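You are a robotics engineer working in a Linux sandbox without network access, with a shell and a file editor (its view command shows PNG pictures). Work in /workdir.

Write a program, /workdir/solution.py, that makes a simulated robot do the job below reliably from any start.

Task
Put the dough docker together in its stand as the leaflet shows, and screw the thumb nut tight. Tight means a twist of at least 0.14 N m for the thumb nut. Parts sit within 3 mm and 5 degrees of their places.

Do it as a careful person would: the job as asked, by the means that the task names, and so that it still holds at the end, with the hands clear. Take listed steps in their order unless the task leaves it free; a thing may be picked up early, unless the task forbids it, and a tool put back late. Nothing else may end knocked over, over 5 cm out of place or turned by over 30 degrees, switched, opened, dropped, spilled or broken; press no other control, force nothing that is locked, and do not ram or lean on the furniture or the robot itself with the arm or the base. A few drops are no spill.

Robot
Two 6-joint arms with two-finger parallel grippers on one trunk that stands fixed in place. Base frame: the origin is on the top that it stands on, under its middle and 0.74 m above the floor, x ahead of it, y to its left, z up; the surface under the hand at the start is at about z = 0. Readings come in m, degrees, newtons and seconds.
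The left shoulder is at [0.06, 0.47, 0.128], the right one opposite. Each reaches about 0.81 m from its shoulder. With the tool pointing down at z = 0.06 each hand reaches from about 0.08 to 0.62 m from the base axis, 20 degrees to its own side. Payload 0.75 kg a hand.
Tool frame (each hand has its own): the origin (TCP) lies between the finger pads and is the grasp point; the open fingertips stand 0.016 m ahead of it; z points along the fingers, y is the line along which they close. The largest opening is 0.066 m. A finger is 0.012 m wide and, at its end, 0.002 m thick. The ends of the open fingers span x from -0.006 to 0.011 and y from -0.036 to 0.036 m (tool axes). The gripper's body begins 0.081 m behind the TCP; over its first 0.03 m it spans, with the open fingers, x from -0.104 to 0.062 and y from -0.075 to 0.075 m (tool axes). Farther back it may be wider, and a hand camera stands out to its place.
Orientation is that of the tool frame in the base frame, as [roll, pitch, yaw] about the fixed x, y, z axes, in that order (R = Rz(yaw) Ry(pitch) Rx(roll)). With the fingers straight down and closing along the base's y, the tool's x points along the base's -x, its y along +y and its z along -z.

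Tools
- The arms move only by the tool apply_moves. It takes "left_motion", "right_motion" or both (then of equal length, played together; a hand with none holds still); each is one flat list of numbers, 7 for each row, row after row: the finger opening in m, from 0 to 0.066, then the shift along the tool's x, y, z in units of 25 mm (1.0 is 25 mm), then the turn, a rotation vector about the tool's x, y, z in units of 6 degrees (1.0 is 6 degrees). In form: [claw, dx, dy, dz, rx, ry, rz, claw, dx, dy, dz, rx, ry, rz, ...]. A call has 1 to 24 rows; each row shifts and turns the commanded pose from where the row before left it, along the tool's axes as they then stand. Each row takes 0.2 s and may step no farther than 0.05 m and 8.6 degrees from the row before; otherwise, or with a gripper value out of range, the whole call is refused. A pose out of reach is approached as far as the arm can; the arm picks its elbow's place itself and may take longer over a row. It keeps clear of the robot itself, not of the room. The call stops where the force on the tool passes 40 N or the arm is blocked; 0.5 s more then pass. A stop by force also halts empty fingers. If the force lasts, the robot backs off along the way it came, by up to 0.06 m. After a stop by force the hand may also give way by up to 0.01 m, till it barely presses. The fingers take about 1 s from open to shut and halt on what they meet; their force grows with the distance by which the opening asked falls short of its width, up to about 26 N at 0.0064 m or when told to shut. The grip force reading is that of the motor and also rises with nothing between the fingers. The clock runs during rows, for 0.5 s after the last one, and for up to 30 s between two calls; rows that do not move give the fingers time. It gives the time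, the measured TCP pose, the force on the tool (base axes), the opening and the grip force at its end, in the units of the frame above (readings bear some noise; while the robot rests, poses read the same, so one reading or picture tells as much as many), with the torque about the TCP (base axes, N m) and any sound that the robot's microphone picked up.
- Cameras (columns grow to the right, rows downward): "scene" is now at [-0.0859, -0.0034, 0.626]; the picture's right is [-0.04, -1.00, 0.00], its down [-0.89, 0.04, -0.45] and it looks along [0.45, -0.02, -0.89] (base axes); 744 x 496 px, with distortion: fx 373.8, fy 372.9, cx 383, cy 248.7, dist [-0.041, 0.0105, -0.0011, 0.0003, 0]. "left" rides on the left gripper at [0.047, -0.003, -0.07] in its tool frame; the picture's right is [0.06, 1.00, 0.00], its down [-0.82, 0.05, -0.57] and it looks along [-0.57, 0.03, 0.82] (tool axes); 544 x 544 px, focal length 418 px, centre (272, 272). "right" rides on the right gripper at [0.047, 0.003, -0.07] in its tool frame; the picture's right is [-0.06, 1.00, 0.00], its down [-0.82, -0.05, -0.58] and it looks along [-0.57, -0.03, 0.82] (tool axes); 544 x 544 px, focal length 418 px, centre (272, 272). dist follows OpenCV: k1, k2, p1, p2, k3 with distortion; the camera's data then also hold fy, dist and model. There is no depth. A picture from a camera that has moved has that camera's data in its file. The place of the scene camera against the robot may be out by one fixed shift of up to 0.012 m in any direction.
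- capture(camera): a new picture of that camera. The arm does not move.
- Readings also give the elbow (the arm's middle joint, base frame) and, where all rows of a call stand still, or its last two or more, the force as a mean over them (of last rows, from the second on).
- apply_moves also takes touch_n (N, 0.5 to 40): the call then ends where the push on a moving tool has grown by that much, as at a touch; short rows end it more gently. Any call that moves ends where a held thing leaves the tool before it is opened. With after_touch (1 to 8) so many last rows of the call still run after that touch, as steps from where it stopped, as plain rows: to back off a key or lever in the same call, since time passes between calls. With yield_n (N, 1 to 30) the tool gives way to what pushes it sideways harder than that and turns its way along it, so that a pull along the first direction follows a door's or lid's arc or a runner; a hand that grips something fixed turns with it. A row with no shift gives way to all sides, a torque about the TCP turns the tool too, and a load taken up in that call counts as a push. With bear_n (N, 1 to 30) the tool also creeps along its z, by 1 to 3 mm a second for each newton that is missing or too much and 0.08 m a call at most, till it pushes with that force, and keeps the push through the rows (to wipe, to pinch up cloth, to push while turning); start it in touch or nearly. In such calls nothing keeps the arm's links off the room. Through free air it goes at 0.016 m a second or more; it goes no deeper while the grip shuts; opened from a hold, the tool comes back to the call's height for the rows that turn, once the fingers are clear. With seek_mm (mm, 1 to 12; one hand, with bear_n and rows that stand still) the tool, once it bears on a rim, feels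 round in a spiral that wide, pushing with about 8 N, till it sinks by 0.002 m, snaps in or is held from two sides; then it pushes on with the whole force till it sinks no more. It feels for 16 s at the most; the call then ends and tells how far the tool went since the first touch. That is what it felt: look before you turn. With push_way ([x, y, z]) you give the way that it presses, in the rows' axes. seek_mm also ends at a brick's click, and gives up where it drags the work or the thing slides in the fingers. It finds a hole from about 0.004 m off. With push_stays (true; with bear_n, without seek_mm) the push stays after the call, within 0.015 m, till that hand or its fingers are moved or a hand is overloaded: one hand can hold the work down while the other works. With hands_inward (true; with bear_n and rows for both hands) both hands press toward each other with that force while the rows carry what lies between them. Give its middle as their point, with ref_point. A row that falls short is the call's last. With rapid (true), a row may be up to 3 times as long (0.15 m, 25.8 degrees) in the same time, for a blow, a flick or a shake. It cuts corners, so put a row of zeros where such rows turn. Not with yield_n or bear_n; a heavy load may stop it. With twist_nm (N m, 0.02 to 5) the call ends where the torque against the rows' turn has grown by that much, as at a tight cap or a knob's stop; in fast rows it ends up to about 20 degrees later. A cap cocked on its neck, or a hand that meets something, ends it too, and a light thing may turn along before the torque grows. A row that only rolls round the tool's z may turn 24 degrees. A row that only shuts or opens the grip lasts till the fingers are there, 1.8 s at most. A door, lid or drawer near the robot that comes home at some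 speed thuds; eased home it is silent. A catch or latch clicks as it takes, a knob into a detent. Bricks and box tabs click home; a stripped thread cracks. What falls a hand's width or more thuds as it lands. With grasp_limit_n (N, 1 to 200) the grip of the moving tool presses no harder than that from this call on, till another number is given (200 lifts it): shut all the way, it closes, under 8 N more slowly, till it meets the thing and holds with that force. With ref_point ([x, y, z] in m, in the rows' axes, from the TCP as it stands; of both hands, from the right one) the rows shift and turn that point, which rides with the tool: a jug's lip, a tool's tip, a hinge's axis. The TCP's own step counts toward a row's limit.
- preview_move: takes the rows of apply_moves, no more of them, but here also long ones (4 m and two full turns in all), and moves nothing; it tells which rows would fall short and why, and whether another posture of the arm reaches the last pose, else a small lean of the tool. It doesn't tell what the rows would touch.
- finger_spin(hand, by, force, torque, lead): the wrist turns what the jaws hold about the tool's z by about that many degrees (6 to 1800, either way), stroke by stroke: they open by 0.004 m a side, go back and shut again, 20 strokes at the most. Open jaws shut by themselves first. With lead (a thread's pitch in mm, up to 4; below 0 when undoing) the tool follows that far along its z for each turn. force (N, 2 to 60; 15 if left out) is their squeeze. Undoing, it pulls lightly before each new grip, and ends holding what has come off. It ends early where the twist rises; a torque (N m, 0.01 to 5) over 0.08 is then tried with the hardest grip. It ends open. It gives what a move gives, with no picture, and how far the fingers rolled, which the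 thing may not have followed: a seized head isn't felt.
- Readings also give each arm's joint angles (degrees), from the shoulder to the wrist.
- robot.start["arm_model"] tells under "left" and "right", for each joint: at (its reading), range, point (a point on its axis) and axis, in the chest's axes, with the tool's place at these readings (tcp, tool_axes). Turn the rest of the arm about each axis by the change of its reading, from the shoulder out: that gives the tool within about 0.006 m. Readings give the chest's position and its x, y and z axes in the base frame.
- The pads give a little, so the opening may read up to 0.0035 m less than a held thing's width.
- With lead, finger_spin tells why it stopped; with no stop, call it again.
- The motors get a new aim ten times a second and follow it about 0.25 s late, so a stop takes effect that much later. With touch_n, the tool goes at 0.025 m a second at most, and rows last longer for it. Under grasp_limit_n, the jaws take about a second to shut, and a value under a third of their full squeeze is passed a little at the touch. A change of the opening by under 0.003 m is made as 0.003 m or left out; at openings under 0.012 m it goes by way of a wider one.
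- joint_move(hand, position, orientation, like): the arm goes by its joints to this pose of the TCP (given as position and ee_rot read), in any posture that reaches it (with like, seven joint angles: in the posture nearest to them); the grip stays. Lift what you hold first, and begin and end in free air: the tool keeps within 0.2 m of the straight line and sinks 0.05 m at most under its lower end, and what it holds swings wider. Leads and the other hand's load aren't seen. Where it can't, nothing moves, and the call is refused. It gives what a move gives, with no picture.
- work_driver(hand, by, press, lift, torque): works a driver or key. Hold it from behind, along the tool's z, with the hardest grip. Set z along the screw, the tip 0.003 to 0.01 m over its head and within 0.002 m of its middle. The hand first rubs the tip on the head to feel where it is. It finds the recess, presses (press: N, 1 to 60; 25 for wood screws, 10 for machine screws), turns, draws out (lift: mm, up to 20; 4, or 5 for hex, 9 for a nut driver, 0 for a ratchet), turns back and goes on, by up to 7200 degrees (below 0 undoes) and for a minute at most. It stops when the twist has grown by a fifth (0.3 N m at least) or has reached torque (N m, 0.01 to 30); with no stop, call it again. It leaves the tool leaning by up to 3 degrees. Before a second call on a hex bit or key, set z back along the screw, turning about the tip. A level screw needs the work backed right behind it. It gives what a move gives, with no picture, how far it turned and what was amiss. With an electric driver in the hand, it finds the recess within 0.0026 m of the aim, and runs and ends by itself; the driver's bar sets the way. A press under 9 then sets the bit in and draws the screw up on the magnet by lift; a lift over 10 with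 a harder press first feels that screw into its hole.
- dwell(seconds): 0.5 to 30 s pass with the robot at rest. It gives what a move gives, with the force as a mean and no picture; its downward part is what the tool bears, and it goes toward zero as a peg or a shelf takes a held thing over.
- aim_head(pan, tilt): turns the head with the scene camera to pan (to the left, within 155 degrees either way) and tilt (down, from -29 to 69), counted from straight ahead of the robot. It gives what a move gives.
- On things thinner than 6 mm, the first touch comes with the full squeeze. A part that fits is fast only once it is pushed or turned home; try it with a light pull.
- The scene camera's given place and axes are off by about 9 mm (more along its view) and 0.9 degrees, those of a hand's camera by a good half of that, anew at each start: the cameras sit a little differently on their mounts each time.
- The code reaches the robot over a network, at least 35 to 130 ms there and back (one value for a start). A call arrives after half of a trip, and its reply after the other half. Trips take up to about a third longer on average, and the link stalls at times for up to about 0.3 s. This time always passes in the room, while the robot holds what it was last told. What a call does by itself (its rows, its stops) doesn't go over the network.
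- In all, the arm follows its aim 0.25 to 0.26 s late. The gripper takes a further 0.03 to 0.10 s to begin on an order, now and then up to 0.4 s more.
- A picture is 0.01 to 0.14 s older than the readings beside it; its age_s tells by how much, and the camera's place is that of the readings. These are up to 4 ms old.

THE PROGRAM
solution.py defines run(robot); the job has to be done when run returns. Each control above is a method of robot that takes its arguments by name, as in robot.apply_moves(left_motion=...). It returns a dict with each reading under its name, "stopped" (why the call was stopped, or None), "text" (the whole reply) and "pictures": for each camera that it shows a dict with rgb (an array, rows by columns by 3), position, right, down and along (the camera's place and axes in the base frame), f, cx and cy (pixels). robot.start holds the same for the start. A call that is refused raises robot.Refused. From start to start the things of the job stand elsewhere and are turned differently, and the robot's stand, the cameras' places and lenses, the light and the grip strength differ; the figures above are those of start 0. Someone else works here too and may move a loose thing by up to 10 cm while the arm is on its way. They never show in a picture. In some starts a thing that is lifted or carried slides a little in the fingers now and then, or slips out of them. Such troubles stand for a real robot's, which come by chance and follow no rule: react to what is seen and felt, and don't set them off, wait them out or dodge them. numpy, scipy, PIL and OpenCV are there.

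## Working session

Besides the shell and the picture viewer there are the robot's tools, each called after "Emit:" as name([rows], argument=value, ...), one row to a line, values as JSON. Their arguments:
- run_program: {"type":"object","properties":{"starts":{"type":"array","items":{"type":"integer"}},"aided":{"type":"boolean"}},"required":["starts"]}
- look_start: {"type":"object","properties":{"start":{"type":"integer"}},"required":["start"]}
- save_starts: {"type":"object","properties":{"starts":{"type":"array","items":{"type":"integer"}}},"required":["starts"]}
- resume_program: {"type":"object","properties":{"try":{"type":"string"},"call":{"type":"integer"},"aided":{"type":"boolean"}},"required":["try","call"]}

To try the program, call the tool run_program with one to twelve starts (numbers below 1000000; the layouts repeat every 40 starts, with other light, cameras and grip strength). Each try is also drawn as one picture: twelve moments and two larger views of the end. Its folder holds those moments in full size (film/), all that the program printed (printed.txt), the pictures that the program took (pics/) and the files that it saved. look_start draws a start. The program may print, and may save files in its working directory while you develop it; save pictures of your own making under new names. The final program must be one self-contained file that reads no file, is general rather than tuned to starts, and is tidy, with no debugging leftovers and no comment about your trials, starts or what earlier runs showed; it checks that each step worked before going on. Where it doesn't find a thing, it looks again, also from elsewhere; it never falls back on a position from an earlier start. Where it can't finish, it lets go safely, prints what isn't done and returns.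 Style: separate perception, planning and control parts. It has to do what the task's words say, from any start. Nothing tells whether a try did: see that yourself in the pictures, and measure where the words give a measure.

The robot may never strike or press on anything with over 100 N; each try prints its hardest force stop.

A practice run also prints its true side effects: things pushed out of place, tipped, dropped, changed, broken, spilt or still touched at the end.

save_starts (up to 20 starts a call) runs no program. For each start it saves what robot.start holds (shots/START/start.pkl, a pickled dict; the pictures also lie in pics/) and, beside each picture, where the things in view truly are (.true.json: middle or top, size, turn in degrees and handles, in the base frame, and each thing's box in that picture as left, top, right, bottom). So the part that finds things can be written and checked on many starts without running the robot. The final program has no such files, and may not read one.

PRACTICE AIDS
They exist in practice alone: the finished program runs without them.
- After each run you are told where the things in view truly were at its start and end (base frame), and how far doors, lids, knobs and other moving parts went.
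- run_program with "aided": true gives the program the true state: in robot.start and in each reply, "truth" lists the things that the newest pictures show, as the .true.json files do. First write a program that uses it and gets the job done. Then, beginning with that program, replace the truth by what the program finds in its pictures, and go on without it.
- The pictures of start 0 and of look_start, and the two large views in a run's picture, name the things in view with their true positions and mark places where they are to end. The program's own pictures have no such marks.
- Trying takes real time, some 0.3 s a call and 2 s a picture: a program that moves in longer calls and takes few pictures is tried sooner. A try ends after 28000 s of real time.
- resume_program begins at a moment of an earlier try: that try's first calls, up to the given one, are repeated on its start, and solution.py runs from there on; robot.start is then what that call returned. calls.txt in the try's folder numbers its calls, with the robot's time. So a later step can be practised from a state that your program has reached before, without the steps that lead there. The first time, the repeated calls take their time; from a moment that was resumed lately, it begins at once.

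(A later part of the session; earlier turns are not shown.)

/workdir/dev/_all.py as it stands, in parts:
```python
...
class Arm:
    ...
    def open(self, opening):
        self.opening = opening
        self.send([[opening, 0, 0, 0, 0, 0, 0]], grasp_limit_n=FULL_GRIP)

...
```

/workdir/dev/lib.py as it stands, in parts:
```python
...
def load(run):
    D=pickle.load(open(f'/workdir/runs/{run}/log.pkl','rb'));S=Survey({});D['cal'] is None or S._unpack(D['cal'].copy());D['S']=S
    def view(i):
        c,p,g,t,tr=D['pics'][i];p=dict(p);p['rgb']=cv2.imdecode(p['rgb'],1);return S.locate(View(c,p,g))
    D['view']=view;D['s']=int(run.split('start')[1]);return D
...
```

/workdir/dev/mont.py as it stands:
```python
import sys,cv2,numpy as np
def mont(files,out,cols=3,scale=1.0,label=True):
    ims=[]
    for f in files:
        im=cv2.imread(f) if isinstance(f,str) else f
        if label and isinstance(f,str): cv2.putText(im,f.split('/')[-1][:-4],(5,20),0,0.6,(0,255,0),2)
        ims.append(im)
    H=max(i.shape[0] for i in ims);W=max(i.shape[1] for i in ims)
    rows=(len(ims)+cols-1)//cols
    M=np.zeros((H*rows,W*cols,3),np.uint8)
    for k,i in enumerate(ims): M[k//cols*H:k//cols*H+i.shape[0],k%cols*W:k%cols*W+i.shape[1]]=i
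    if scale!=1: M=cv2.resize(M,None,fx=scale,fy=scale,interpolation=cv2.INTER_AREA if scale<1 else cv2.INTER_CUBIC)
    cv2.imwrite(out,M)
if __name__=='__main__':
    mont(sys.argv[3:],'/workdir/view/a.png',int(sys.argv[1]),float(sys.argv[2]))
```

```bash
cd /workdir/dev; cat src/80_job.py
```

```text
# =============================================================================
# Control: the job
# =============================================================================

ATTEMPTS = 12                                        # for each part
CLOSE_VIEW = 0.15
LEAST_FIRST_SUPPORT = 0.4
LEAST_SUPPORT = {WHEEL: 0.42, RING: 0.55, BUSH: 0.55, NUT: 0.42}
LEAST_STACKED_SUPPORT = {WHEEL: 0.42, RING: 0.42, BUSH: 0.34, NUT: 0.55}
AT_PART = within(0.001, 0.0007, 2)
OVER_TIP = within(0.0005, 0.004, 1.5)
ALONG_AXLE = within(0.0004, 0.0015, 1.5)
ROUND_NUT = within(0.0006, 0.002, 1.2)
TWIST_AIM = 0.185                                    # N m: well over tight, too little to wring the frame out of its stand


class Job:
    def __init__(self, robot):
        self.robot = robot
        self.bench, self.arms = None, {}
        self.in_hand = {}
        self.tips = {}
        self.nut_heights = []
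        self.tried = []

    # ---- getting about

    def pilot(self, arm, solids=None):
        held = self.in_hand.get(arm.hand)
        return Pilot(arm.model, solids or self.bench.solids(), arm.gap if held else max(arm.gap, arm.opening), held)

    def back_off(self, arm, pilot=None):
        """Leave a tight place along a straight line."""
        pilot = pilot or self.pilot(arm)
        room = pilot.clearance(arm.q)
        if room < TRAVEL_MARGIN / 2:
            arm.glide(pilot.way_out(arm.pose, margin=min(0.0, room) - 0.002) or arm.pose.shifted(0.03 * EZ))
        if not arm.in_step:
            arm.synchronise()

    def try_travel(self, arm, pilot, goal, onwards=()):
        route = pilot.route(arm.q, goal)
        if route is None or not arm.allows(route + list(onwards)):
            say('  no route' if route is None else '  not allowed', arm.hand, (goal / DEG).round())  # DEV
            return False
        arm.follow(route)
        return True

    def travel(self, arm, goals, solids=None):
        """Go to the first of some postures to which there is a way."""
        pilot = self.pilot(arm, solids)
        self.back_off(arm, pilot)
        if not any(self.try_travel(arm, pilot, goal) for goal in itertools.islice(goals, 10)):
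            raise Setback(f"the {arm.hand} arm finds no way")

    def approach(self, arm, options):
        """Go to the free end of the first of some visits to which there is a way; gives that visit or None."""
        pilot = self.pilot(arm)
        self.back_off(arm, pilot)
        for visit in itertools.islice(options, 30):
            if self.try_travel(arm, pilot, arm.model.motors(visit.free), [arm.model.motors(visit.tool)]):
                return visit
        return None

    def park(self):
        for arm in self.arms.values():
            if np.abs(arm.q - PARKED).max() > 3 * DEG:
                self.travel(arm, [PARKED])

    def scene_view(self):
        picture = self.robot.capture(camera="scene")["pictures"]["scene"]
        PICS.append(('scene', picture, 0, NOW[0].get('time_s'), None))  # DEV
        return View("scene", picture)

    def scan(self):
        self.park()
        self.bench.update(self.bench.survey.locate(self.scene_view()))

    # ---- getting ready

    def find_bench(self):
        """Find the fixtures, turning the head if they don't show at once."""
        view = View("scene", self.robot.start["pictures"]["scene"])
        for pan, tilt in ((0, 62), (0, 52), (20, 60), (-20, 60), (None, None)):
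            places = find_fixtures(view)
            if places:
                survey = Survey(places)
                survey.fit([view], (6, 3))
                return Bench(survey)
            if pan is not None:
                self.robot.aim_head(pan=pan, tilt=tilt)
                view = self.scene_view()
        raise Setback("the stand and the boards are not to be seen")

    def survey_views(self, arm, targets, count):
        """Look at some points of the table from widely differing postures."""
        solids = self.bench.solids() + [box(Pose(), (-1, -1, 0), (1, 1, 0.03))]
        pilot = self.pilot(arm, solids)
        for q in survey_postures(pilot, targets, arm.q, count):
            if self.attempt(self.try_travel, arm, pilot, q):
                yield arm.look()

    def set_up(self):
        """Find the bench, and measure the errors of the arms and cameras against it."""
        self.bench = self.find_bench()
        survey = self.bench.survey
        self.arms = {hand: Arm(self.robot, hand, survey) for hand in HANDS}
        for arm in self.arms.values():
            self.try_travel(arm, self.pilot(arm), PARKED)
            arm.synchronise()
        views = []
        for count in (9, 13):
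            for arm, board in zip(self.arms.values(), ("blue", "yellow")):
                corners = np.array(list(itertools.product((-0.35, 0.35), (-0.35, 0.35), [0]))) * SLABS[board]
                views += self.survey_views(arm, [*(survey.frame(board) @ corners), self.bench.stand @ (0, 0.05, 0)], count)
                self.park()
            agreement = survey.calibrate(views + [self.scene_view()])
            say('cal', {h: round(float(a), 2) for h, a in agreement.items()}, len(views))  # DEV
            rec('cal', x=survey._pack())  # DEV
            if min(agreement.values()) > 0.7:
                return
        raise Setback("the cameras' pictures do not agree on where things are")

    # ---- finding and taking a part

    def search(self, kind):
        """Look for a part all over the table with the hand cameras."""
        say('SEARCH', kind.name)  # DEV
        for arm in self.arms.values():
            side = 1 if arm.hand == "left" else -1
            targets = [np.array([x, side * y, 0]) for x in (0.02, 0.14, 0.27) for y in (0.03, 0.18, 0.34)]
            arm.open(MAX_GAP)
            for view in self.survey_views(arm, targets, 12):
                spots = self.bench.candidates(view, Plan(view).spots(kind))
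                if spots:
                    self.park()
                    return spots[0]
            self.park()
        self.bench.false_spots.clear()
        raise Setback(f"no {kind.name} is to be found")

    def inspect(self, arm, spot):
        """The exact pose of a part, from two close views."""
        kind, point, views, points = spot.kind, spot.pose.p, [], []
        arm.opening = open_for(kind)
        for _ in range(2):
            self.travel(arm, viewpoints(self.pilot(arm), point, arm.q, CLOSE_VIEW, [view.pose.p - point for view in views]))
            views.append(arm.look())
            points += [p for p in [spot_near(views[-1], kind, point)] if p is not None]
            point = points[0] if points else point
        part = measure_part(views, kind, point)
        say('inspect', arm.hand, mm(part.pose.p), 'off', mm(part.pose.p - spot.pose.p), 'tilt %.0f s%.2f' % (part.tilt / DEG, part.support), len(points))  # DEV
        rec('inspect', kind=kind.name, pose=part.pose, support=part.support, spot=spot.pose.p)  # DEV
        if part.support < LEAST_FIRST_SUPPORT:
            self.bench.false_spots.append((kind, spot.pose.p))
            raise Setback(f"there is no {kind.name} where one seemed to lie")
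        return part

    def check_held(self, arm, view):
        """Measure anew how the part lies in the hand."""
        before = self.in_hand[arm.hand]
        held = find_held(view, before)
        say('  held', desc(held), 'gap', mm(arm.gap))  # DEV
        rec('held', kind=held.kind.name, pose=held.pose, before=before.pose, support=held.support, gap=arm.gap)  # DEV
        if held.support < LEAST_SUPPORT[held.kind] or not fits_gap(held.kind, arm.gap):
            raise Setback(f"the {held.kind.name} does not sit well in the fingers")
        self.in_hand[arm.hand] = held
        return held

    def take(self, arm, part, visit):
        """From the free end of a visit, look once more, go in, pinch the part and lift it."""
        kind = part.kind
        now = find_again(arm.look(), part)
        say('  again', mm(now.pose.p - part.pose.p), 's%.2f' % now.support)  # DEV
        rec('again', kind=kind.name, pose=now.pose, before=part.pose, support=now.support)  # DEV
        if now.support < LEAST_SUPPORT[kind]:
            raise Setback(f"the {kind.name} is no longer where it was")
        goal = now.pose @ part.pose.inv @ visit.tool
        arm.glide(goal.shifted(0.004 * unit(visit.free.p - visit.tool.p)))
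        arm.settle(goal, PINCH, AT_PART, 3)
        short = (arm.pose @ PINCH - goal @ PINCH)[2]
        if 0.0015 < short < 0.005:                   # the fingertips have met the board
            say('  met board', mm(short))  # DEV
            goal = goal.shifted(EZ * (short + 0.0005))
        arm.settle(goal, PINCH, AT_PART, 3)
        if np.linalg.norm(goal @ PINCH - arm.pose @ PINCH) > 0.003:
            raise Setback(f"the fingers did not get round the {kind.name}")
        expected = Part(kind, arm.pose.inv @ now.pose)
        arm.grip(GENTLE_GRIP)
        say('  gap', mm(arm.gap), 'expect', desc(expected))  # DEV
        if not fits_gap(kind, arm.gap):
            raise Setback(f"the fingers missed the {kind.name}")
        arm.grip(WHEEL_GRIP if kind is WHEEL else FULL_GRIP)
        expected.pose.p[1] = 0
        self.in_hand[arm.hand] = expected
        arm.glide(visit.free)

    def lay_down(self, arm):
        """Set the part in the hand on a clear spot of a board."""
        held = self.in_hand[arm.hand]
        spots = clear_spots(self.bench, arm.model, held.kind, arm.pose.p * (1, 1, 0))[:24:3]
        fingers = Pilot(arm.model, self.bench.solids(), arm.gap + 0.005)
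        visit = self.approach(arm, lay_downs(fingers, held, spots, arm.q))
        if visit is None:
            raise Setback(f"there is no place to lay the {held.kind.name} down")
        say('lay down', mm(visit.tool @ held.pose.p), 'tilt %.0f' % (Part(held.kind, visit.tool @ held.pose).tilt / DEG))  # DEV
        arm.glide(visit.tool.shifted(0.003 * EZ))
        arm.settle(visit.tool, held.pose.p, within(0.003, 0.0012, 4), 3)
        self.let_go(arm)
        arm.glide(visit.free)

    def let_go(self, arm):
        held = self.in_hand.pop(arm.hand)
        arm.open(open_for(held.kind))

    def tip_for(self, arm):
        """Where this arm last found the axle's tip, or where the stand's place puts it."""
        return self.bench.stand @ self.tips.get(arm.hand, AXLE_TIP)

    def grasp_options(self, arm, part):
        """Sets of grasps, each with whether it suits the axle; the later ones only serve to move a part."""
        def pilot(opening, padding):
            return Pilot(arm.model, self.bench.solids(part.pose.p, padding), opening)

        wide, narrow = pilot(open_for(part.kind), 0.003), pilot(min(MAX_GAP, 2 * part.kind.radius + 0.01), -0.002)
        at_axle = Pilot(arm.model, standing_solids(self.bench.survey), 2 * part.kind.radius)
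        leans = threadable_leans(at_axle, part.kind, self.tip_for(arm), self.bench.stand)
        yield True, wide, grasps(wide, part, leans, arm.q)
        yield True, narrow, grasps(narrow, part, leans, arm.q)
        yield False, narrow, grasps(narrow, part, ALL_LEANS, arm.q)
        gaping, aside = pilot(MAX_GAP, 0.0), MAX_GAP / 2 - part.kind.radius - 0.004
        if part.kind is not WHEEL:
            yield False, gaping, grasps(gaping, part, ALL_LEANS, arm.q, asides=(-aside, aside))
        yield False, narrow, grasps(narrow, part, ALL_LEANS, arm.q, SLANTS, most_rise=0.0055)
        yield False, gaping, grasps(gaping, part, ALL_LEANS, arm.q, SLANTS, (-aside, aside), 0.0055)

    def approach_part(self, arm, part):
        """Go to the start of a grasp not yet tried; gives it and whether it suits the axle, or None."""
        for suits_axle, pilot, options in self.grasp_options(arm, part):
            arm.opening = pilot.gap
            visit = self.approach(arm, (option for option in options if not any(map(option.resembles, self.tried))))
            if visit:
                say('  grasp', suits_axle, mm(pilot.gap), (arm.q / DEG).round())  # DEV
                self.tried.append(visit)
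                return visit, suits_axle
        return None

    def fetch(self, kind):
        """Take a part in a grasp that suits the axle, and give the arm; or move one to a better place, and give None."""
        self.scan()
        spot = self.bench.easiest(kind) or self.search(kind)
        say('=====', len(self.bench.mounted), kind.name, mm(spot.pose.p), 's%.2f' % spot.support, 'loose', len(self.bench.loose))  # DEV
        self.bench.troublesome.append(spot.pose.p)
        for arm in sorted(self.arms.values(), key=lambda a: np.linalg.norm(a.pose.p - spot.pose.p)):
            if next(viewpoints(self.pilot(arm), spot.pose.p, arm.q, CLOSE_VIEW), None) is None:
                continue
            part = self.inspect(arm, spot)
            self.bench.loose = [part if other is spot else other for other in self.bench.loose]
            grasp = self.approach_part(arm, part)
            if grasp:
                visit, suits_axle = grasp
                self.take(arm, part, visit)
                self.bench.loose = [other for other in self.bench.loose if other is not part]
                self.check_held(arm, arm.look())
                self.tried.clear()
                if suits_axle:
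                    return arm
                self.lay_down(arm)
                return None
            self.park()
        self.tried.clear()
        raise Setback(f"neither hand can take the {kind.name}")

    # ---- threading

    def go_to_axle(self, arm):
        """Bring the part in the hand beside the axle's tip; gives the attitude that it is to go on in, and lookouts."""
        held, tip = self.in_hand[arm.hand], self.tip_for(arm)
        pilot = self.pilot(arm)
        self.back_off(arm, pilot)
        for attitude in threading_attitudes(self.pilot(arm, standing_solids(self.bench.survey)), held, tip, self.bench.stand):
            level = on_tip(held, tip, attitude)
            lookouts = tip_lookouts(pilot, arm.view, held, tip, level)
            if lookouts and self.try_travel(arm, pilot, arm.model.motors(lookouts[0]), [arm.model.motors(level)]):
                say('at axle', (arm.q / DEG).round(), [mm((l.inv @ tip)).round() for l in lookouts[:2]])  # DEV
                return attitude, lookouts
        raise Setback(f"the {held.kind.name} cannot be brought to the axle like this")

    def sight_tip(self, arm, lookouts):
        """Look for the axle's tip until two findings agree; gives it or None."""
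        guess = self.tip_for(arm)
        findings = [guess] if arm.hand in self.tips else []
        for lookout in lookouts:
            if np.linalg.norm(lookout.p - arm.pose.p) > 0.008:
                arm.glide(lookout)
            view = arm.look()
            self.check_held(arm, view)
            tip, clarity = find_tip(view, guess, 0.007)
            say('  tip', mm(tip - self.bench.stand @ AXLE_TIP), '%.1f' % clarity)  # DEV
            rec('tip', tip=tip, guess=guess, clarity=clarity)  # DEV
            if clarity > 5:
                if any(np.linalg.norm(tip - other) < 0.0015 for other in findings):
                    self.tips[arm.hand] = self.bench.stand.inv @ tip
                    return tip
                findings.append(tip)
        return None

    def lower(self, arm, level, depth):
        """Lower the part in the hand onto the axle in short steps; gives how far it got past the tip."""
        point = self.in_hand[arm.hand].pose.p

        def sunk():
            return (level @ point - arm.pose @ point)[2]

        arm.glide(level.shifted(0.011 * EZ))
        arm.settle(level.shifted(0.007 * EZ), point, OVER_TIP)
        arm.nudge(level.shifted(0.0025 * EZ), point, ALONG_AXLE)
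        say('  hover', mm(level @ point - arm.pose @ point))  # DEV
        stalls = 0
        while sunk() < depth - 0.003 and stalls < 2:
            before = sunk()
            arm.nudge(level.shifted(-min(depth, before + 0.007) * EZ), point, ALONG_AXLE)
            say('  down', mm(level @ point - arm.pose @ point), arm.reply[arm.hand + '_contact_force'])  # DEV
            stalls += sunk() < before + 0.002
        return sunk()

    def thread(self, arm):
        """Put the part in the hand on the axle and let it go; gives True."""
        kind = self.in_hand[arm.hand].kind
        for _ in range(4):
            attitude, lookouts = self.go_to_axle(arm)
            tip = self.sight_tip(arm, lookouts)
            if tip is None:
                self.tips.pop(arm.hand, None)
                self.scan()
                continue
            level = on_tip(self.in_hand[arm.hand], tip, attitude)
            depth = min(THREADING_DEPTH, tip[2] - self.bench.stack_top - 0.002)
            try:
                self.lower(arm, level, depth)
                held = self.check_held(arm, arm.look())
                offset = arm.pose @ held.pose.p - EZ * kind.height / 2 - tip
                say('  on', mm(offset))  # DEV
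                if np.hypot(*offset[:2]) < 0.004 and offset[2] < (0.005 if kind is NUT else -0.009):
                    self.let_go(arm)
                    return True
            finally:
                if arm.hand in self.in_hand and not fits_gap(kind, arm.gap):
                    self.let_go(arm)
                arm.glide(arm.pose.shifted(EZ * (level.p[2] + LOOK_HEIGHT - arm.pose.p[2])))
        raise Setback(f"the {kind.name} does not go on the axle")

    def is_on_axle(self, arm, kind):
        """Whether a part lies on top of the stack, as seen from up to three sides."""
        seat = self.seat_for(arm, kind)
        solids = self.bench.solids() + [part_solid(Part(kind, seat), 0.002)]
        sights = [EZ]
        for _ in range(3):
            self.travel(arm, viewpoints(self.pilot(arm, solids), seat.p, arm.q, CLOSE_VIEW + 0.01, sights), solids)
            view = arm.look()
            part = find_stacked(view, kind, seat)
            say('stack', mm(part.pose.p - seat.p), 's%.2f' % part.support, 'sight %.0f' % (angle_between(view.pose.p - seat.p, EZ) / DEG))  # DEV
            rec('stack', kind=kind.name, seat=seat, pose=part.pose, support=part.support, n=len(self.bench.mounted))  # DEV
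            if part.support > LEAST_STACKED_SUPPORT[kind]:
                return True
            sights.append(view.pose.p - seat.p)
        return False

    def seat_for(self, arm, kind):
        """Where this arm is to expect the next part on the axle."""
        seat = self.bench.seat(kind).shifted((self.tip_for(arm) - self.bench.stand @ AXLE_TIP) * (1, 1, 0))
        return seat.shifted(EZ * (THREAD_LENGTH - self.nut_sunk)) if kind is NUT else seat

    # ---- setbacks

    def attempt(self, step, *arguments):
        """Carry out a step; after a setback, tidy up and give None."""
        try:
            return step(*arguments)
        except Setback as setback:
            print(f"Setback: {setback}.")
            say('SETBACK', setback)  # DEV
            self.recover()
            return None

    def recover(self):
        """Put down what is still held, open the fingers and withdraw."""
        for arm, step in itertools.product(self.arms.values(), (self.put_back, self.release, self.back_off)):
            try:
                step(arm)
            except Setback as setback:
                print(f"While withdrawing: {setback}.")
                say('SETBACK in recovery', setback)  # DEV

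    def put_back(self, arm):
        if arm.hand in self.in_hand and arm.gap > 0.004:
            self.lay_down(arm)

    def release(self, arm):
        self.in_hand.pop(arm.hand, None)
        if arm.opening == 0:
            arm.open(min(MAX_GAP, max(arm.gap + 0.012, 0.036)))

    # ---- screwing

    @property
    def nut_sunk(self):
        return self.nut_heights[0] - self.nut_heights[-1] if self.nut_heights else 0.0

    def screwing_arm(self):
        """The arm that can stand most nearly upright over the nut, and its tool's pose there."""
        solids, centre = standing_solids(self.bench.survey), self.bench.seat(NUT).p + EZ * THREAD_LENGTH
        options = {arm: screwing_pose(Pilot(arm.model, solids, open_for(NUT)), centre) for arm in self.arms.values()}
        if not any(options.values()):
            raise Setback("neither hand can turn the nut")
        arm = min((arm for arm in options if options[arm]), key=lambda a: options[a][0])
        say('screw', arm.hand, 'lean %.1f' % (options[arm][0] / DEG))  # DEV
        return arm, options[arm][1]

    def see_nut(self, arm, expected):
        nut = find_stacked(arm.look(), NUT, expected)
        say('nut', mm(nut.pose.p), 'tilt %.1f s%.2f' % (nut.tilt / DEG, nut.support))  # DEV
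        rec('nut', pose=nut.pose, support=nut.support)  # DEV
        if nut.support < LEAST_STACKED_SUPPORT[NUT]:
            raise Setback("the nut is not where it was on the axle")
        return nut.pose

    def grip_nut(self, arm, centre, attitude):
        goal = Pose(centre - attitude @ NUT_GRIP, attitude)
        if np.linalg.norm(goal.p - arm.pose.p) > 0.008:
            arm.glide(goal.shifted(0.004 * EZ))
        arm.settle(goal, NUT_GRIP, ROUND_NUT)
        if np.hypot(*(arm.pose @ NUT_GRIP - centre)[:2]) > 0.002:
            raise Setback("the fingers did not get round the nut")
        arm.grip(FULL_GRIP)
        if not fits_gap(NUT, arm.gap):
            raise Setback("the fingers missed the nut")

    def wind_up(self, arm, friction):
        """Turn on in small steps until the twist is as aimed for or rises no more; gives the twist that was reached."""
        twists = []
        while len(twists) < 16 and (len(twists) < 5 or max(twists[-3:]) > max(twists[:-3]) + 0.005):
            arm.roll(1.2 * DEG, 1.2 * DEG)
            twists.append(arm.steady_twist() - friction)
            say('    wind %.3f' % twists[-1], (arm.q / DEG).round(1), arm.reply[arm.hand + '_contact_force'], arm.reply[arm.hand + '_ft_torque'], mm(arm.gap), [(t['centre'], t['yaw'], t['tilt']) for t in arm.reply.get('truth', []) if 'nut' in t['name']])  # DEV
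            if twists[-1] > TWIST_AIM:
                break
        say('  wind up', np.round(twists, 2), 'grip', arm.reply[arm.hand + '_finger_force'])  # DEV
        return max(twists)

    def stroke(self, arm, friction):
        """Turn the gripped nut for one stroke or until it resists; gives the twist that was reached."""
        step = (6 if self.nut_sunk < 0.65 * THREAD_LENGTH else 3.5) * DEG
        while True:
            left = STROKE - STROKE_START - clockwise(arm.hand) * arm.q[5]
            if left < 10 * DEG or arm.roll(left, step, twist_nm=0.1):
                return 0.0
            twist = self.wind_up(arm, friction)
            if twist > 0.7 * TIGHT:
                return twist

    def screw(self, arm, tool):
        """Screw the nut down by strokes of the last joint and tighten it; gives the twist."""
        nut = self.seat_for(arm, NUT)
        self.park()
        arm.opening = open_for(NUT)
        self.travel(arm, [arm.model.motors(tool.shifted(0.04 * EZ), JOINT_LEEWAY)],
                    self.bench.solids() + [part_solid(Part(NUT, nut), 0.002)])
        friction = arm.wrist_friction()
        try:
            for _ in range(20):
                arm.roll(-STROKE_START - clockwise(arm.hand) * arm.q[5], 24 * DEG)
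                nut = self.see_nut(arm, nut)
                self.nut_heights.append(nut.p[2])
                self.grip_nut(arm, nut.p, tool.R)
                if len(self.nut_heights) > 2 and self.nut_sunk < 0.001:      # the thread has not taken yet
                    say('  press')  # DEV
                    arm.glide(arm.pose.shifted(-0.002 * EZ))
                twist = self.stroke(arm, friction)
                say('  stroke', (arm.q / DEG).round(1), 'gap', mm(arm.gap), 'twist %.2f' % twist, 'sunk', mm(self.nut_sunk))  # DEV
                seated = self.nut_sunk > 0.55 * THREAD_LENGTH
                if twist and not seated:                                     # cross-threaded: undo it
                    arm.roll(-STROKE_START - 15 * DEG - clockwise(arm.hand) * arm.q[5], 8 * DEG)
                arm.open(open_for(NUT))
                if seated and twist > 1.15 * TIGHT:
                    self.see_nut(arm, nut)
                    return twist
            raise Setback("the nut does not come tight")
        finally:
            arm.open(open_for(NUT))
            arm.glide(arm.pose.shifted(0.04 * EZ))

    # ---- the whole

    def mount(self, kind):
        """Get one more part onto the axle."""
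        for _ in range(ATTEMPTS):
            arm = self.attempt(self.fetch, kind)
            if arm:
                threaded = self.attempt(self.thread, arm)
                seen = self.attempt(self.is_on_axle, arm, kind)
                if seen or threaded and not self.lies_about(kind):
                    return
        raise Setback(f"the {kind.name} could not be put on")

    def lies_about(self, kind):
        """Whether as many parts of a kind lie loose as before one was taken."""
        self.scan()
        say('COUNT', [round(spot.support, 2) for spot in self.bench.loose if spot.kind is kind])  # DEV
        return kind is NUT or sum(spot.kind is kind for spot in self.bench.loose) >= self.bench.still_needed(kind)

    def fit_nut(self):
        """Put the nut on and screw it tight, starting anew if it comes off; gives the twist."""
        self.mount(NUT)
        for _ in range(4):
            arm, tool = self.screwing_arm()
            twist = self.attempt(self.screw, arm, tool)
            if twist:
                return twist
            if self.nut_sunk < 0.002 and not self.attempt(self.is_on_axle, arm, NUT):
                self.nut_heights.clear()
                self.mount(NUT)
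        raise Setback("the nut could not be screwed tight")

    def assemble(self):
        self.set_up()
        for kind in LEAFLET_ORDER[:-1]:
            self.mount(kind)
            self.bench.mounted.append(kind)
        twist = self.fit_nut()
        self.bench.mounted.append(NUT)
        print(f"The docker is put together; the nut was tightened with {twist:.2f} N m.")


def run(robot):
    job = Job(robot)
    try:
        job.assemble()
    except Setback as setback:
        say('GAVE UP', setback)  # DEV
        job.recover()
        missing = LEAFLET_ORDER[len(job.bench.mounted):] if job.bench else LEAFLET_ORDER
        print(f"Not finished: {setback}. Still to be fitted: {', '.join(kind.name for kind in missing)}.")
    job.attempt(job.park)
```

```bash
cd /workdir/dev; cat src/70_control.py; cat src/10_geometry.py src/30_things.py
```

```text
# =============================================================================
# Control
# =============================================================================

TRAVEL_SPEED = 0.17
GENTLE_GRIP, WHEEL_GRIP, FULL_GRIP = 7, 16, 200      # N


def within(across, height, degrees):
    """Tolerances for a pose: level, upright and in attitude."""
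    return np.r_[across, across, height, [degrees * DEG] * 3]


class Setback(Exception):
    """A step that did not work out."""


def rows_between(start, poses, gap):
    """The rows of a move through some poses, in the robot's own units."""
    rows = []
    for a, b in zip([start] + poses, poses):
        step = a.inv @ b
        rows.append([gap, *(step.p / 0.025), *(rotvec(step.R) / (6 * DEG))])
    return rows


def flattened(rows):
    return [float(value) for row in rows for value in row]


def subdivided(hand, start, postures, step, turn):
    """More postures along the same way, so that the tool makes no longer step than those given."""
    path = []
    for a, b in zip([start] + postures, postures):
        poses = [forward(hand, a + share * (b - a)) for share in np.linspace(0, 1, 7)]
        pace = max(max(np.linalg.norm(v.p - u.p) / step, np.linalg.norm(rotvec(u.R.T @ v.R)) / turn)
                   for u, v in zip(poses, poses[1:]))
        count = int(6 * pace) + 1
        path += [a + (k + 1) / count * (b - a) for k in range(count)]
    return path


class Slack:
    """How far each joint's command has to lead it, backwards and forwards, before it moves."""

    PER_LOAD = np.array([[0, -0.245, -0.17, -0.8, -0.3, 0], [0, -0.09, -0.02, -0.8, -0.3, 0]]) * DEG

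    def __init__(self, hand):
        self.hand = hand
        self.direction = np.zeros(6)
        self.unloaded = np.array([[-0.12, -0.8, -0.3, -0.1, -0.15, -0.1], [0.12, 0.4, 0.3, 0.1, 0.15, 0.1]]) * DEG

    def leads(self, q):
        return self.unloaded + self.PER_LOAD * gravity_torques(self.hand, q)

    def command(self, q, change):
        backwards, forwards = self.leads(q)
        return q + np.where(change > 2e-4, forwards, np.where(change < -2e-4, backwards, (backwards + forwards) / 2))

    def learn(self, command, q, change):
        errors = command - q - self.leads(q)
        for way, moved in enumerate((change < -0.15 * DEG, change > 0.15 * DEG)):
            self.unloaded[way] += np.where(moved, 0.35 * np.clip(errors[way], -0.5 * DEG, 0.5 * DEG), 0)
            self.direction[moved] = 2 * way - 1


class Arm:
    """Moves one arm and takes its pictures. Poses are true ones, postures are motor angles."""

    def __init__(self, robot, hand, survey):
        self.robot, self.hand, self.survey = robot, hand, survey
        self.slack = Slack(hand)
        self.opening, self.view = MAX_GAP, None
        self.note(robot.start)
        self.aim, self.in_step = self.reading, False
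        self.picture_shift = robot.start["pictures"][hand]["position"] - (self.reading @ CAMERA_MOUNT[hand]).p

    @property
    def model(self):
        return self.survey.arms[self.hand]

    @property
    def pose(self):
        return self.model.tool(self.q)

    def note(self, reply):
        turn = Rotation.from_euler("xyz", reply[self.hand + "_ee_rot"], degrees=True).as_matrix()
        self.reading = Pose(reply[self.hand + "_position"], turn)
        self.q = inverse(self.hand, self.reading)
        self.gap = reply[self.hand + "_finger_gap"]
        self.twist = -float(self.reading.axis @ reply[self.hand + "_ft_torque"])
        self.reply = NOW[0] = reply  # DEV

    def call(self, control, **arguments):
        try:
            reply = control(**arguments)
        except self.robot.Refused as refusal:
            self.aim, self.in_step = self.reading, False
            raise Setback(f"a move of the {self.hand} arm was refused: {refusal}") from refusal
        self.note(reply)
        return reply

    def send(self, rows, **options):
        """Play some rows; gives False if they ended at a rising twist, as asked for."""
        for first in range(0, len(rows), 24):
            reply = self.call(self.robot.apply_moves, **{self.hand + "_motion": flattened(rows[first:first + 24])}, **options)
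            if reply["stopped"] or "out of reach" in reply["text"]:
                self.aim, self.in_step = self.reading, "is now the measured one" in (reply["stopped"] or "")
                if "twist_nm" in options and "torque grew" in reply["text"]:
                    return False
                raise Setback(f"the {self.hand} arm was stopped: {reply['stopped'] or 'out of reach'}")
        return True

    def commands(self, postures, speed):
        """The postures that the arm passes row by row, and those that it has to be told for that."""
        path = subdivided(self.hand, self.q, postures, 0.2 * speed, 7.5 * DEG)
        led = [self.slack.command(b, b - a) for a, b in zip([self.q] + path, path)]
        return path, subdivided(self.hand, inverse(self.hand, self.aim), led, 0.047, 8.3 * DEG)

    def allows(self, postures):
        """Whether the robot itself finds all these postures in reach and clear of its own body."""
        commands = self.commands(postures, TRAVEL_SPEED)[1]
        poses = [forward(self.hand, q) for q in commands[:-12][::len(commands) // 12 + 1] + commands[-12:]]
        rows = rows_between(self.aim, poses, self.opening)
        try:
            return "fall short" not in self.robot.preview_move(**{self.hand + "_motion": flattened(rows)})["text"]
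        except self.robot.Refused:
            return False

    def follow(self, postures, speed=TRAVEL_SPEED):
        """Pass through some postures, leading each joint by its slack."""
        path, commands = self.commands(postures, speed)
        poses = [forward(self.hand, q) for q in commands]
        rows, before = rows_between(self.aim, poses, self.opening), self.q
        self.aim = poses[-1]
        self.send(rows)
        last_change = path[-1] - ([before] + path)[-2]
        self.slack.learn(commands[-1], self.q, np.where(last_change * (self.q - before) > 0, self.q - before, 0))
        LOG.append((self.hand, self.reply['time_s'], before, path[-1], commands[-1], self.q, speed, len(rows)))  # DEV

    def synchronise(self):
        """Make the robot's commanded pose the one that is kept here."""
        angles = Rotation.from_matrix(self.aim.R).as_euler("xyz", degrees=True)
        self.call(self.robot.joint_move, hand=self.hand, position=flattened([self.aim.p]), orientation=flattened([angles]))
        self.in_step = True

    def glide(self, goal, speed=0.06):
        """Go to a pose along a straight line."""
        path = [self.model.motors(pose, JOINT_LEEWAY) for pose in poses_between(self.pose, goal)]
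        if path[-1] is None:
            raise Setback(f"the {self.hand} arm cannot reach that far")
        self.follow([q for q in path if q is not None], speed)

    def roll(self, angle, step, **options):
        """Turn the last joint alone, clockwise as seen from the wrist."""
        count = max(1, math.ceil(abs(angle) / step - 1e-6))
        self.aim = self.aim @ Pose(R=rot(EZ * angle))
        return self.send([[self.opening, 0, 0, 0, 0, 0, angle / count / (6 * DEG)]] * count, **options)

    def steady_twist(self):
        first = self.twist
        self.call(self.robot.dwell, seconds=0.5)
        return (first + self.twist) / 2

    def wrist_friction(self):
        """The twist that is read while the last joint turns clockwise in free air."""
        twists = []
        for _ in range(5):
            self.roll(1.2 * DEG, 1.2 * DEG)
            twists.append(self.steady_twist())
        say('friction', np.round(twists, 3))  # DEV
        return max(0.0, np.mean(twists[1:]))

    def miss(self, goal, point, tolerance):
        """How far a point of the tool and its attitude are from a goal, in units of their tolerances."""
        return np.r_[goal @ point - self.pose @ point, rotvec(goal.R @ self.pose.R.T)] / tolerance

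    def nudge(self, goal, point, tolerance, speed=0.03):
        """One short step to a goal, with the coarse shoulder and elbow only where they do more good than harm."""
        axes, joints, _ = chain(self.hand, self.q)
        effect = np.c_[np.cross(axes, self.pose @ point - joints), axes].T / tolerance[:, None]
        miss, options = self.miss(goal, point, tolerance), []
        for used in itertools.product((1,), (0, 1), (0, 1), (1,), (1,), (1,)):
            J = effect * used
            change = np.linalg.solve(J.T @ J + np.eye(6) * 100, J.T @ miss)
            if np.all((self.q + change < JOINT_HIGH + 0.3 * DEG) | (change < 0)) or not options:
                scatter = np.where(change * self.slack.direction > 0, 0.08, 0.2) * DEG * used
                options.append((np.sum((J @ change - miss) ** 2) + np.sum((effect * scatter) ** 2), change))
        self.follow([self.q + min(options, key=lambda option: option[0])[1]], speed)

    def settle(self, goal, point, tolerance, tries=5):
        for _ in range(tries):
            if np.abs(self.miss(goal, point, tolerance)).max() < 1:
                break
            self.nudge(goal, point, tolerance)
            say('  settle', (self.miss(goal, point, tolerance) * tolerance / np.r_[[MM] * 3, [DEG] * 3]).round(1))  # DEV
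        return np.abs(self.miss(goal, point, tolerance)).max() < 2

    def open(self, opening):
        self.opening = opening
        self.send([[opening, 0, 0, 0, 0, 0, 0]], grasp_limit_n=FULL_GRIP)

    def grip(self, force):
        self.opening = 0.0
        self.send([[0.0, 0, 0, 0, 0, 0, 0]], grasp_limit_n=force)

    def look(self):
        self.call(self.robot.dwell, seconds=0.5)
        picture = dict(self.robot.capture(camera=self.hand)["pictures"][self.hand])
        picture["position"] = picture["position"] - self.picture_shift
        self.view = self.survey.locate(View(self.hand, picture, self.gap))
        PICS.append((self.hand, picture, self.gap, self.reply['time_s'], self.reply.get('truth')))  # DEV
        return self.view


LOG, PICS, NOW, REC = [], [], [{}], []  # DEV
def say(*a): open('say.txt', 'a').write(' '.join(map(str, ('%.0f' % NOW[0].get('time_s', 0), '#%d' % (len(PICS) - 1)) + a)) + '\n')  # DEV
def mm(v): return (np.asarray(v) / MM).round(1)  # DEV
def desc(p): return 'p%s lean %.1f roll %.1f s%.2f' % (mm(p.pose.p), math.atan2(p.pose.axis[0], -p.pose.axis[2]) / DEG, math.asin(p.pose.axis[1]) / DEG, p.support)  # DEV
def rec(tag, **k): REC.append(dict(tag=tag, pic=len(PICS) - 1, t=NOW[0].get('time_s'), **{n: (v.p, v.R) if isinstance(v, Pose) else v for n, v in k.items()}))  # DEV
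import itertools
import math

import cv2
import numpy as np
from scipy.spatial.transform import Rotation

MM = 0.001
DEG = math.pi / 180
EX, EY, EZ = np.eye(3)


# =============================================================================
# Geometry
# =============================================================================

def unit(v):
    v = np.asarray(v, float)
    return v / (np.linalg.norm(v, axis=-1, keepdims=True) + 1e-12)


def rot(v):
    """Rotation matrix of a rotation vector."""
    return cv2.Rodrigues(np.asarray(v, float))[0]


def rotvec(R):
    return Rotation.from_matrix(R).as_rotvec()


def angle_between(a, b):
    return math.acos(np.clip(unit(a) @ unit(b), -1, 1))


def heading(angle):
    return np.array([math.cos(angle), math.sin(angle), 0.0])


def wrap(angle, period=2 * math.pi):
    return (angle + period / 2) % period - period / 2


def turn_onto(a, b):
    """The smallest rotation that takes direction a to direction b."""
    return rot(unit(np.cross(a, b)) * angle_between(a, b))


class Pose:
    """A rigid frame. `a @ b` chains frames, `a @ points` maps points out of a."""

    def __init__(self, p=(0, 0, 0), R=None):
        self.p = np.array(p, float)
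        self.R = np.eye(3) if R is None else R

    def __matmul__(self, other):
        if isinstance(other, Pose):
            return Pose(self.p + self.R @ other.p, self.R @ other.R)
        return np.asarray(other, float) @ self.R.T + self.p

    @property
    def inv(self):
        return Pose(-self.R.T @ self.p, self.R.T)

    @property
    def axis(self):
        return self.R[:, 2]

    def shifted(self, d):
        return Pose(self.p + d, self.R)

    def nudged(self, x):
        """Turned by x[:3] about its own origin and shifted by x[3:], in the outer axes."""
        return Pose(self.p + x[3:], rot(x[:3]) @ self.R)


def flat_pose(x, y, yaw, z=0.0):
    return Pose((x, y, z), rot(EZ * yaw))


def tool_attitude(camera_heading, lean):
    """Fingers down and closing level, with the camera's side towards a heading.

    A positive lean swings the fingers towards the camera's side, which brings
    the camera over the fingertips.
    """
    return rot(EZ * camera_heading) @ np.diag([1.0, -1.0, -1.0]) @ rot(EY * lean)


def least_squares_step(residuals, x, prior_sigma, prior_mean=0.0, scale=1.0):
    """One robust Gauss-Newton step on pixel residuals, with Gaussian priors."""
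    r = residuals(x)
    J = np.array([(residuals(x + d) - r) / 1e-6 for d in np.eye(len(x)) * 1e-6]).T
    weight = 1 / (1 + (r / scale) ** 2) / scale ** 2
    prior = 1 / np.asarray(prior_sigma, float) ** 2
    H = J.T @ (J * weight[:, None]) + np.diag(prior)
    return x - np.linalg.solve(H, J.T @ (weight * r) + prior * (x - prior_mean))


# =============================================================================
# The things of the job
# =============================================================================

class Kind:
    """A sort of part: a round body about its z axis, perhaps with pins round it or a dome on top."""

    def __init__(self, name, hub, height, pins=0.0, dome=0.0):
        self.name, self.hub, self.height, self.radius = name, hub, height, hub + pins
        top = height / 2
        cap = [(0.6 * hub, top - 0.33 * dome)] if dome else []
        self.profile = np.array([(0, -top), (hub, -top), (hub, top - dome)] + cap + [(0, top)])


WHEEL = Kind("pin wheel", 0.015, 0.012, pins=0.011)
RING = Kind("spacer ring", 0.0105, 0.010)
BUSH = Kind("end bush", 0.016, 0.009)
NUT = Kind("thumb nut", 0.013, 0.017, dome=0.003)
KINDS = (WHEEL, RING, BUSH, NUT)
LEAFLET_ORDER = (BUSH,) + (WHEEL, RING) * 4 + (WHEEL, BUSH, NUT)
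PIN_PITCH = 30 * DEG
THREAD_LENGTH = 0.008                                # how far the nut sinks from resting on the axle to its seat
TIGHT = 0.14                                         # N m
BORE_RADIUS = 0.0044
FLAT = 8 * DEG                                       # a part tilted less than this lies flat
TURNED_OVER = Pose(R=rot(EX * math.pi))

BOARD_HEIGHT = 0.008
SLABS = {"blue": (0.27, 0.19, BOARD_HEIGHT), "yellow": (0.27, 0.15, BOARD_HEIGHT), "stand": (0.09, 0.22, 0.008)}
LEAFLET_WIDTH, LEAFLET_RUN, LEAFLET_HEIGHT, LEAFLET_DEPTH = 0.42, 0.1, 0.265, 0.2
# In the stand's frame:
AXLE_TIP = np.array([0.0, 0.07, 0.155])
AXLE_RADIUS, TIP_RADIUS = 0.004, 0.0031
SHOULDER_HEIGHT = 0.026                              # where the first part comes to lie
STAND_BOXES = (((-0.018, 0.008, 0), (0.018, 0.092, 0.022)),             # socket
               ((-0.011, 0.018, 0), (0.011, 0.028, 0.097)),             # the frame's upright
               ((-0.013, -0.114, 0.072), (0.013, 0.028, 0.099)),        # handle
               ((-0.021, -0.084, 0), (0.021, -0.056, 0.089)))           # its rest


class Part:
    """A part where it lies. The pose's z points out of its upper (the nut's closed) face."""

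    def __init__(self, kind, pose, support=0.0):
        self.kind, self.pose, self.support = kind, pose, support

    @property
    def tilt(self):
        return angle_between(self.pose.axis, EZ)
```

```bash
cd /workdir/dev; cat lib.py | head -60; cat > t42.py <<'EOF'
from lib import *
import collections,re
for run in ('024_start215','024_start234'):
    out,am=pickle.load(open(f'/workdir/runs/{run}/prev.pkl','rb'))
    print(run,len(out),sum(o[0] is not None for o in out))
    c=collections.Counter(re.sub(r'[\d.\-]+','#',o[3])[:260] for o in out)
    for k,v in c.most_common(8): print(v,k)
    print(out[0][3])
print(am['right'])
EOF
python3 t42.py
```

```text
import glob,pickle,json,sys,time
sys.path.insert(0,'/workdir/dev')
_src=''.join(open(f).read() for f in sorted(glob.glob('/workdir/dev/src/*.py')))
open('/workdir/dev/_all.py','w').write(_src)
from _all import *
import _all
from mont import mont
np.set_printoptions(precision=4,suppress=True,linewidth=170)
def bgr(v,g=1.0): return (255*(np.clip(v.image[:,:,::-1],0,255)/255)**g).astype(np.uint8).copy()
def dots(im,px,c=(0,255,0),k=1):
    for p in np.asarray(px).reshape(-1,2):
        if abs(p).max()<5000: cv2.circle(im,(int(((p[0]+0.5)*k-0.5)*16),int(((p[1]+0.5)*k-0.5)*16)),14,c,-1,cv2.LINE_AA,4)
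def truth(s): return json.load(open(f'/workdir/shots/{s%40}/pics/000_scene.true.json'))['things']
def start(s): return pickle.load(open(f'/workdir/shots/{s}/start.pkl','rb'))
def true_parts(s):
    T=truth(s);out=[]
    S=true_survey(s)
    for t in T:
        k=[k for k in KINDS if k.name==t['name']]
        if not k: continue
        c=np.array(t['centre']);R=rot(EZ*t['yaw']*DEG)
        if t['tilt']>3:
            best=None
            for n in ('blue','yellow'):
                F=S.frame(n);l=F.inv@c;h=np.array(SLABS[n][:2])/2
                d=np.abs(l[:2])-h;i=np.argmax(d)
                if best is None or d[i]<best[0]: best=(d[i],F.R[:,i]*np.sign(l[i]))
            R=rot(np.cross(EZ,best[1])*t['tilt']*DEG)@R
        out.append(Part(k[0],Pose(c,R)))
    return out
def true_survey(s):
    cal=pickle.load(open('/workdir/dev/scene_cal.pkl','rb'));S=Survey({});S._unpack(cal[s%40].copy());T=truth(s)
    for n in ('blue','yellow','stand','leaflet'):
        t=[t for t in T if n in t['name']]
        if t:
            t=t[0];yaw=wrap(t['yaw']*DEG+math.pi/2,math.pi)
            S.places[n]=np.r_[np.array(t['centre'][:2])-(heading(yaw)[:2]*0.0965 if n=='leaflet' else 0),yaw]
    return S
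def load(run):
    D=pickle.load(open(f'/workdir/runs/{run}/log.pkl','rb'));S=Survey({});D['cal'] is None or S._unpack(D['cal'].copy());D['S']=S
    def view(i):
        c,p,g,t,tr=D['pics'][i];p=dict(p);p['rgb']=cv2.imdecode(p['rgb'],1);return S.locate(View(c,p,g))
    D['view']=view;D['s']=int(run.split('start')[1]);return D
def runs(n): return sorted((r.split('/')[-1] for r in glob.glob(f'/workdir/runs/{n:03d}_start*')),key=lambda r:int(r.split('start')[1]))
def draw_part(v,part,camera=None,r=60,k=2,text=''):
    fr=(camera or v.pose).inv@part.pose;c=v.pixels(fr.p)
    im=cv2.resize(cv2.getRectSubPix(bgr(v),(2*r,2*r),tuple(map(float,c))),None,fx=k,fy=k,interpolation=cv2.INTER_CUBIC)
    for o,col in ((silhouette,(0,255,0)),(face_lines,(255,0,255))):
        px=v.pixels(fr@o(part.kind,fr.inv.p)[0]);dots(im,px[v.sees(px)]-c+r-0.5,col,k)
    cv2.putText(im,text,(2,12),0,0.42,(0,0,0),3);cv2.putText(im,text,(2,12),0,0.42,(255,255,255),1)
    return im
024_start215 240 190
32 right hand would fall short: row #, #, #, #, # (row #: the arm would meet the robot's body; short by # m and # degrees; no clear posture reaches the last pose from here; it does with the tool turned by [#, #, #] degrees about the base axes)
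30 right hand would fall short: row #, # (row #: the arm would meet the robot's body; short by # m and # degrees; no clear posture reaches the last pose from here; it does with the tool turned by [#, #, #] degrees about the base axes)
27 right hand would fall short: row # (row #: the arm would meet the robot's body; short by # m and # degrees; no clear posture reaches the last pose from here; it does with the tool turned by [#, #, #] degrees about the base axes)
26 right hand would fall short: row #, #, #, #, #, #, #, #, # (row #: the arm would meet the robot's body; short by # m and # degrees; no clear posture reaches the last pose from here; it does with the tool turned by [#, #, #] degrees about the base axes)
25 right hand would fall short: row #, #, #, #, #, # (row #: the arm would meet the robot's body; short by # m and # degrees; no clear posture reaches the last pose from here; it does with the tool turned by [#, #, #] degrees about the base axes)
23 every row is in reach
21 right hand would fall short: row #, #, #, #, #, #, # (row #: the arm would meet the robot's body; short by # m and # degrees; no clear posture reaches the last pose from here; it does with the tool turned by [#, #, #] degrees about the base axes)
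21 right hand would fall short: row #, #, #, # (row #: the arm would meet the robot's body; short by # m and # degrees; no clear posture reaches the last pose from here; it does with the tool turned by [#, #, #] degrees about the base axes)
right hand would fall short: row 9, 10 (row 9: the arm would meet the robot's body; short by 0.004 m and 0.0 degrees; no clear posture reaches the last pose from here; it does with the tool turned by [-11.0, 2.0, 10.0] degrees about the base axes)
024_start234 240 205
38 right hand would fall short: row #, #, #, #, # (row #: the arm would meet the robot's body; short by # m and # degrees; no clear posture reaches the last pose from here; it does with the tool turned by [#, #, #] degrees about the base axes)
34 right hand would fall short: row #, #, # (row #: the arm would meet the robot's body; short by # m and # degrees; no clear posture reaches the last pose from here; it does with the tool turned by [#, #, #] degrees about the base axes)
29 right hand would fall short: row # (row #: the arm would meet the robot's body; short by # m and # degrees; no clear posture reaches the last pose from here; it does with the tool turned by [#, #, #] degrees about the base axes)
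28 right hand would fall short: row #, # (row #: the arm would meet the robot's body; short by # m and # degrees; no clear posture reaches the last pose from here; it does with the tool turned by [#, #, #] degrees about the base axes)
23 right hand would fall short: row #, #, #, #, #, # (row #: the arm would meet the robot's body; short by # m and # degrees; no clear posture reaches the last pose from here; it does with the tool turned by [#, #, #] degrees about the base axes)
20 right hand would fall short: row #, #, #, #, #, #, # (row #: the arm would meet the robot's body; short by # m and # degrees; no clear posture reaches the last pose from here; it does with the tool turned by [#, #, #] degrees about the base axes)
19 right hand would fall short: row #, #, #, #, #, #, #, #, # (row #: the arm would meet the robot's body; short by # m and # degrees; no clear posture reaches the last pose from here; it does with the tool turned by [#, #, #] degrees about the base axes)
18 right hand would fall short: row #, #, #, # (row #: the arm would meet the robot's body; short by # m and # degrees; no clear posture reaches the last pose from here; it does with the tool turned by [#, #, #] degrees about the base axes)
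right hand would fall short: row 6, 7, 8, 9, 10 (row 6: the arm would meet the robot's body; short by 0.003 m and 0.0 degrees; no clear posture reaches the last pose from here; it does with the tool turned by [-9.0, 8.0, 10.0] degrees about the base axes)
{'at': [60.06, 15.34, 0.0, 59.19, -0.01, 106.14, 59.92], 'range': [[-175.0, 175.0], [-104.0, 70.0], [0.0, 0.0], [2.0, 178.0], [-175.0, 175.0], [-105.0, 126.0], [-175.0, 175.0]], 'point': [[0.06, -0.47, -0.048], [0.06, -0.47, 0.0], [0.06, -0.47, 0.0], [0.1283, -0.3514, 0.2736], [0.2245, -0.1844, 0.3269], [0.2725, -0.1009, 0.3536], [0.272, -0.102, 0.2489]], 'axis': [[0.0, 0.0, 1.0], [-0.8666, 0.499, 0.0], [0.0, 0.0, 0.0], [-0.8666, 0.499, 0.0], [0.4809, 0.8352, 0.2667], [-0.8666, 0.4991, -0.0002], [-0.0057, -0.0103, -0.9999]], 'slides': [False, False, False, False, False, False, False], 'tcp': [0.2715, -0.1029, 0.1539], 'tool_axes': [[-1.0, -0.0017, 0.0049], [-0.0017, 0.9999, -0.0103], [-0.0049, -0.0103, -0.9999]]}
```

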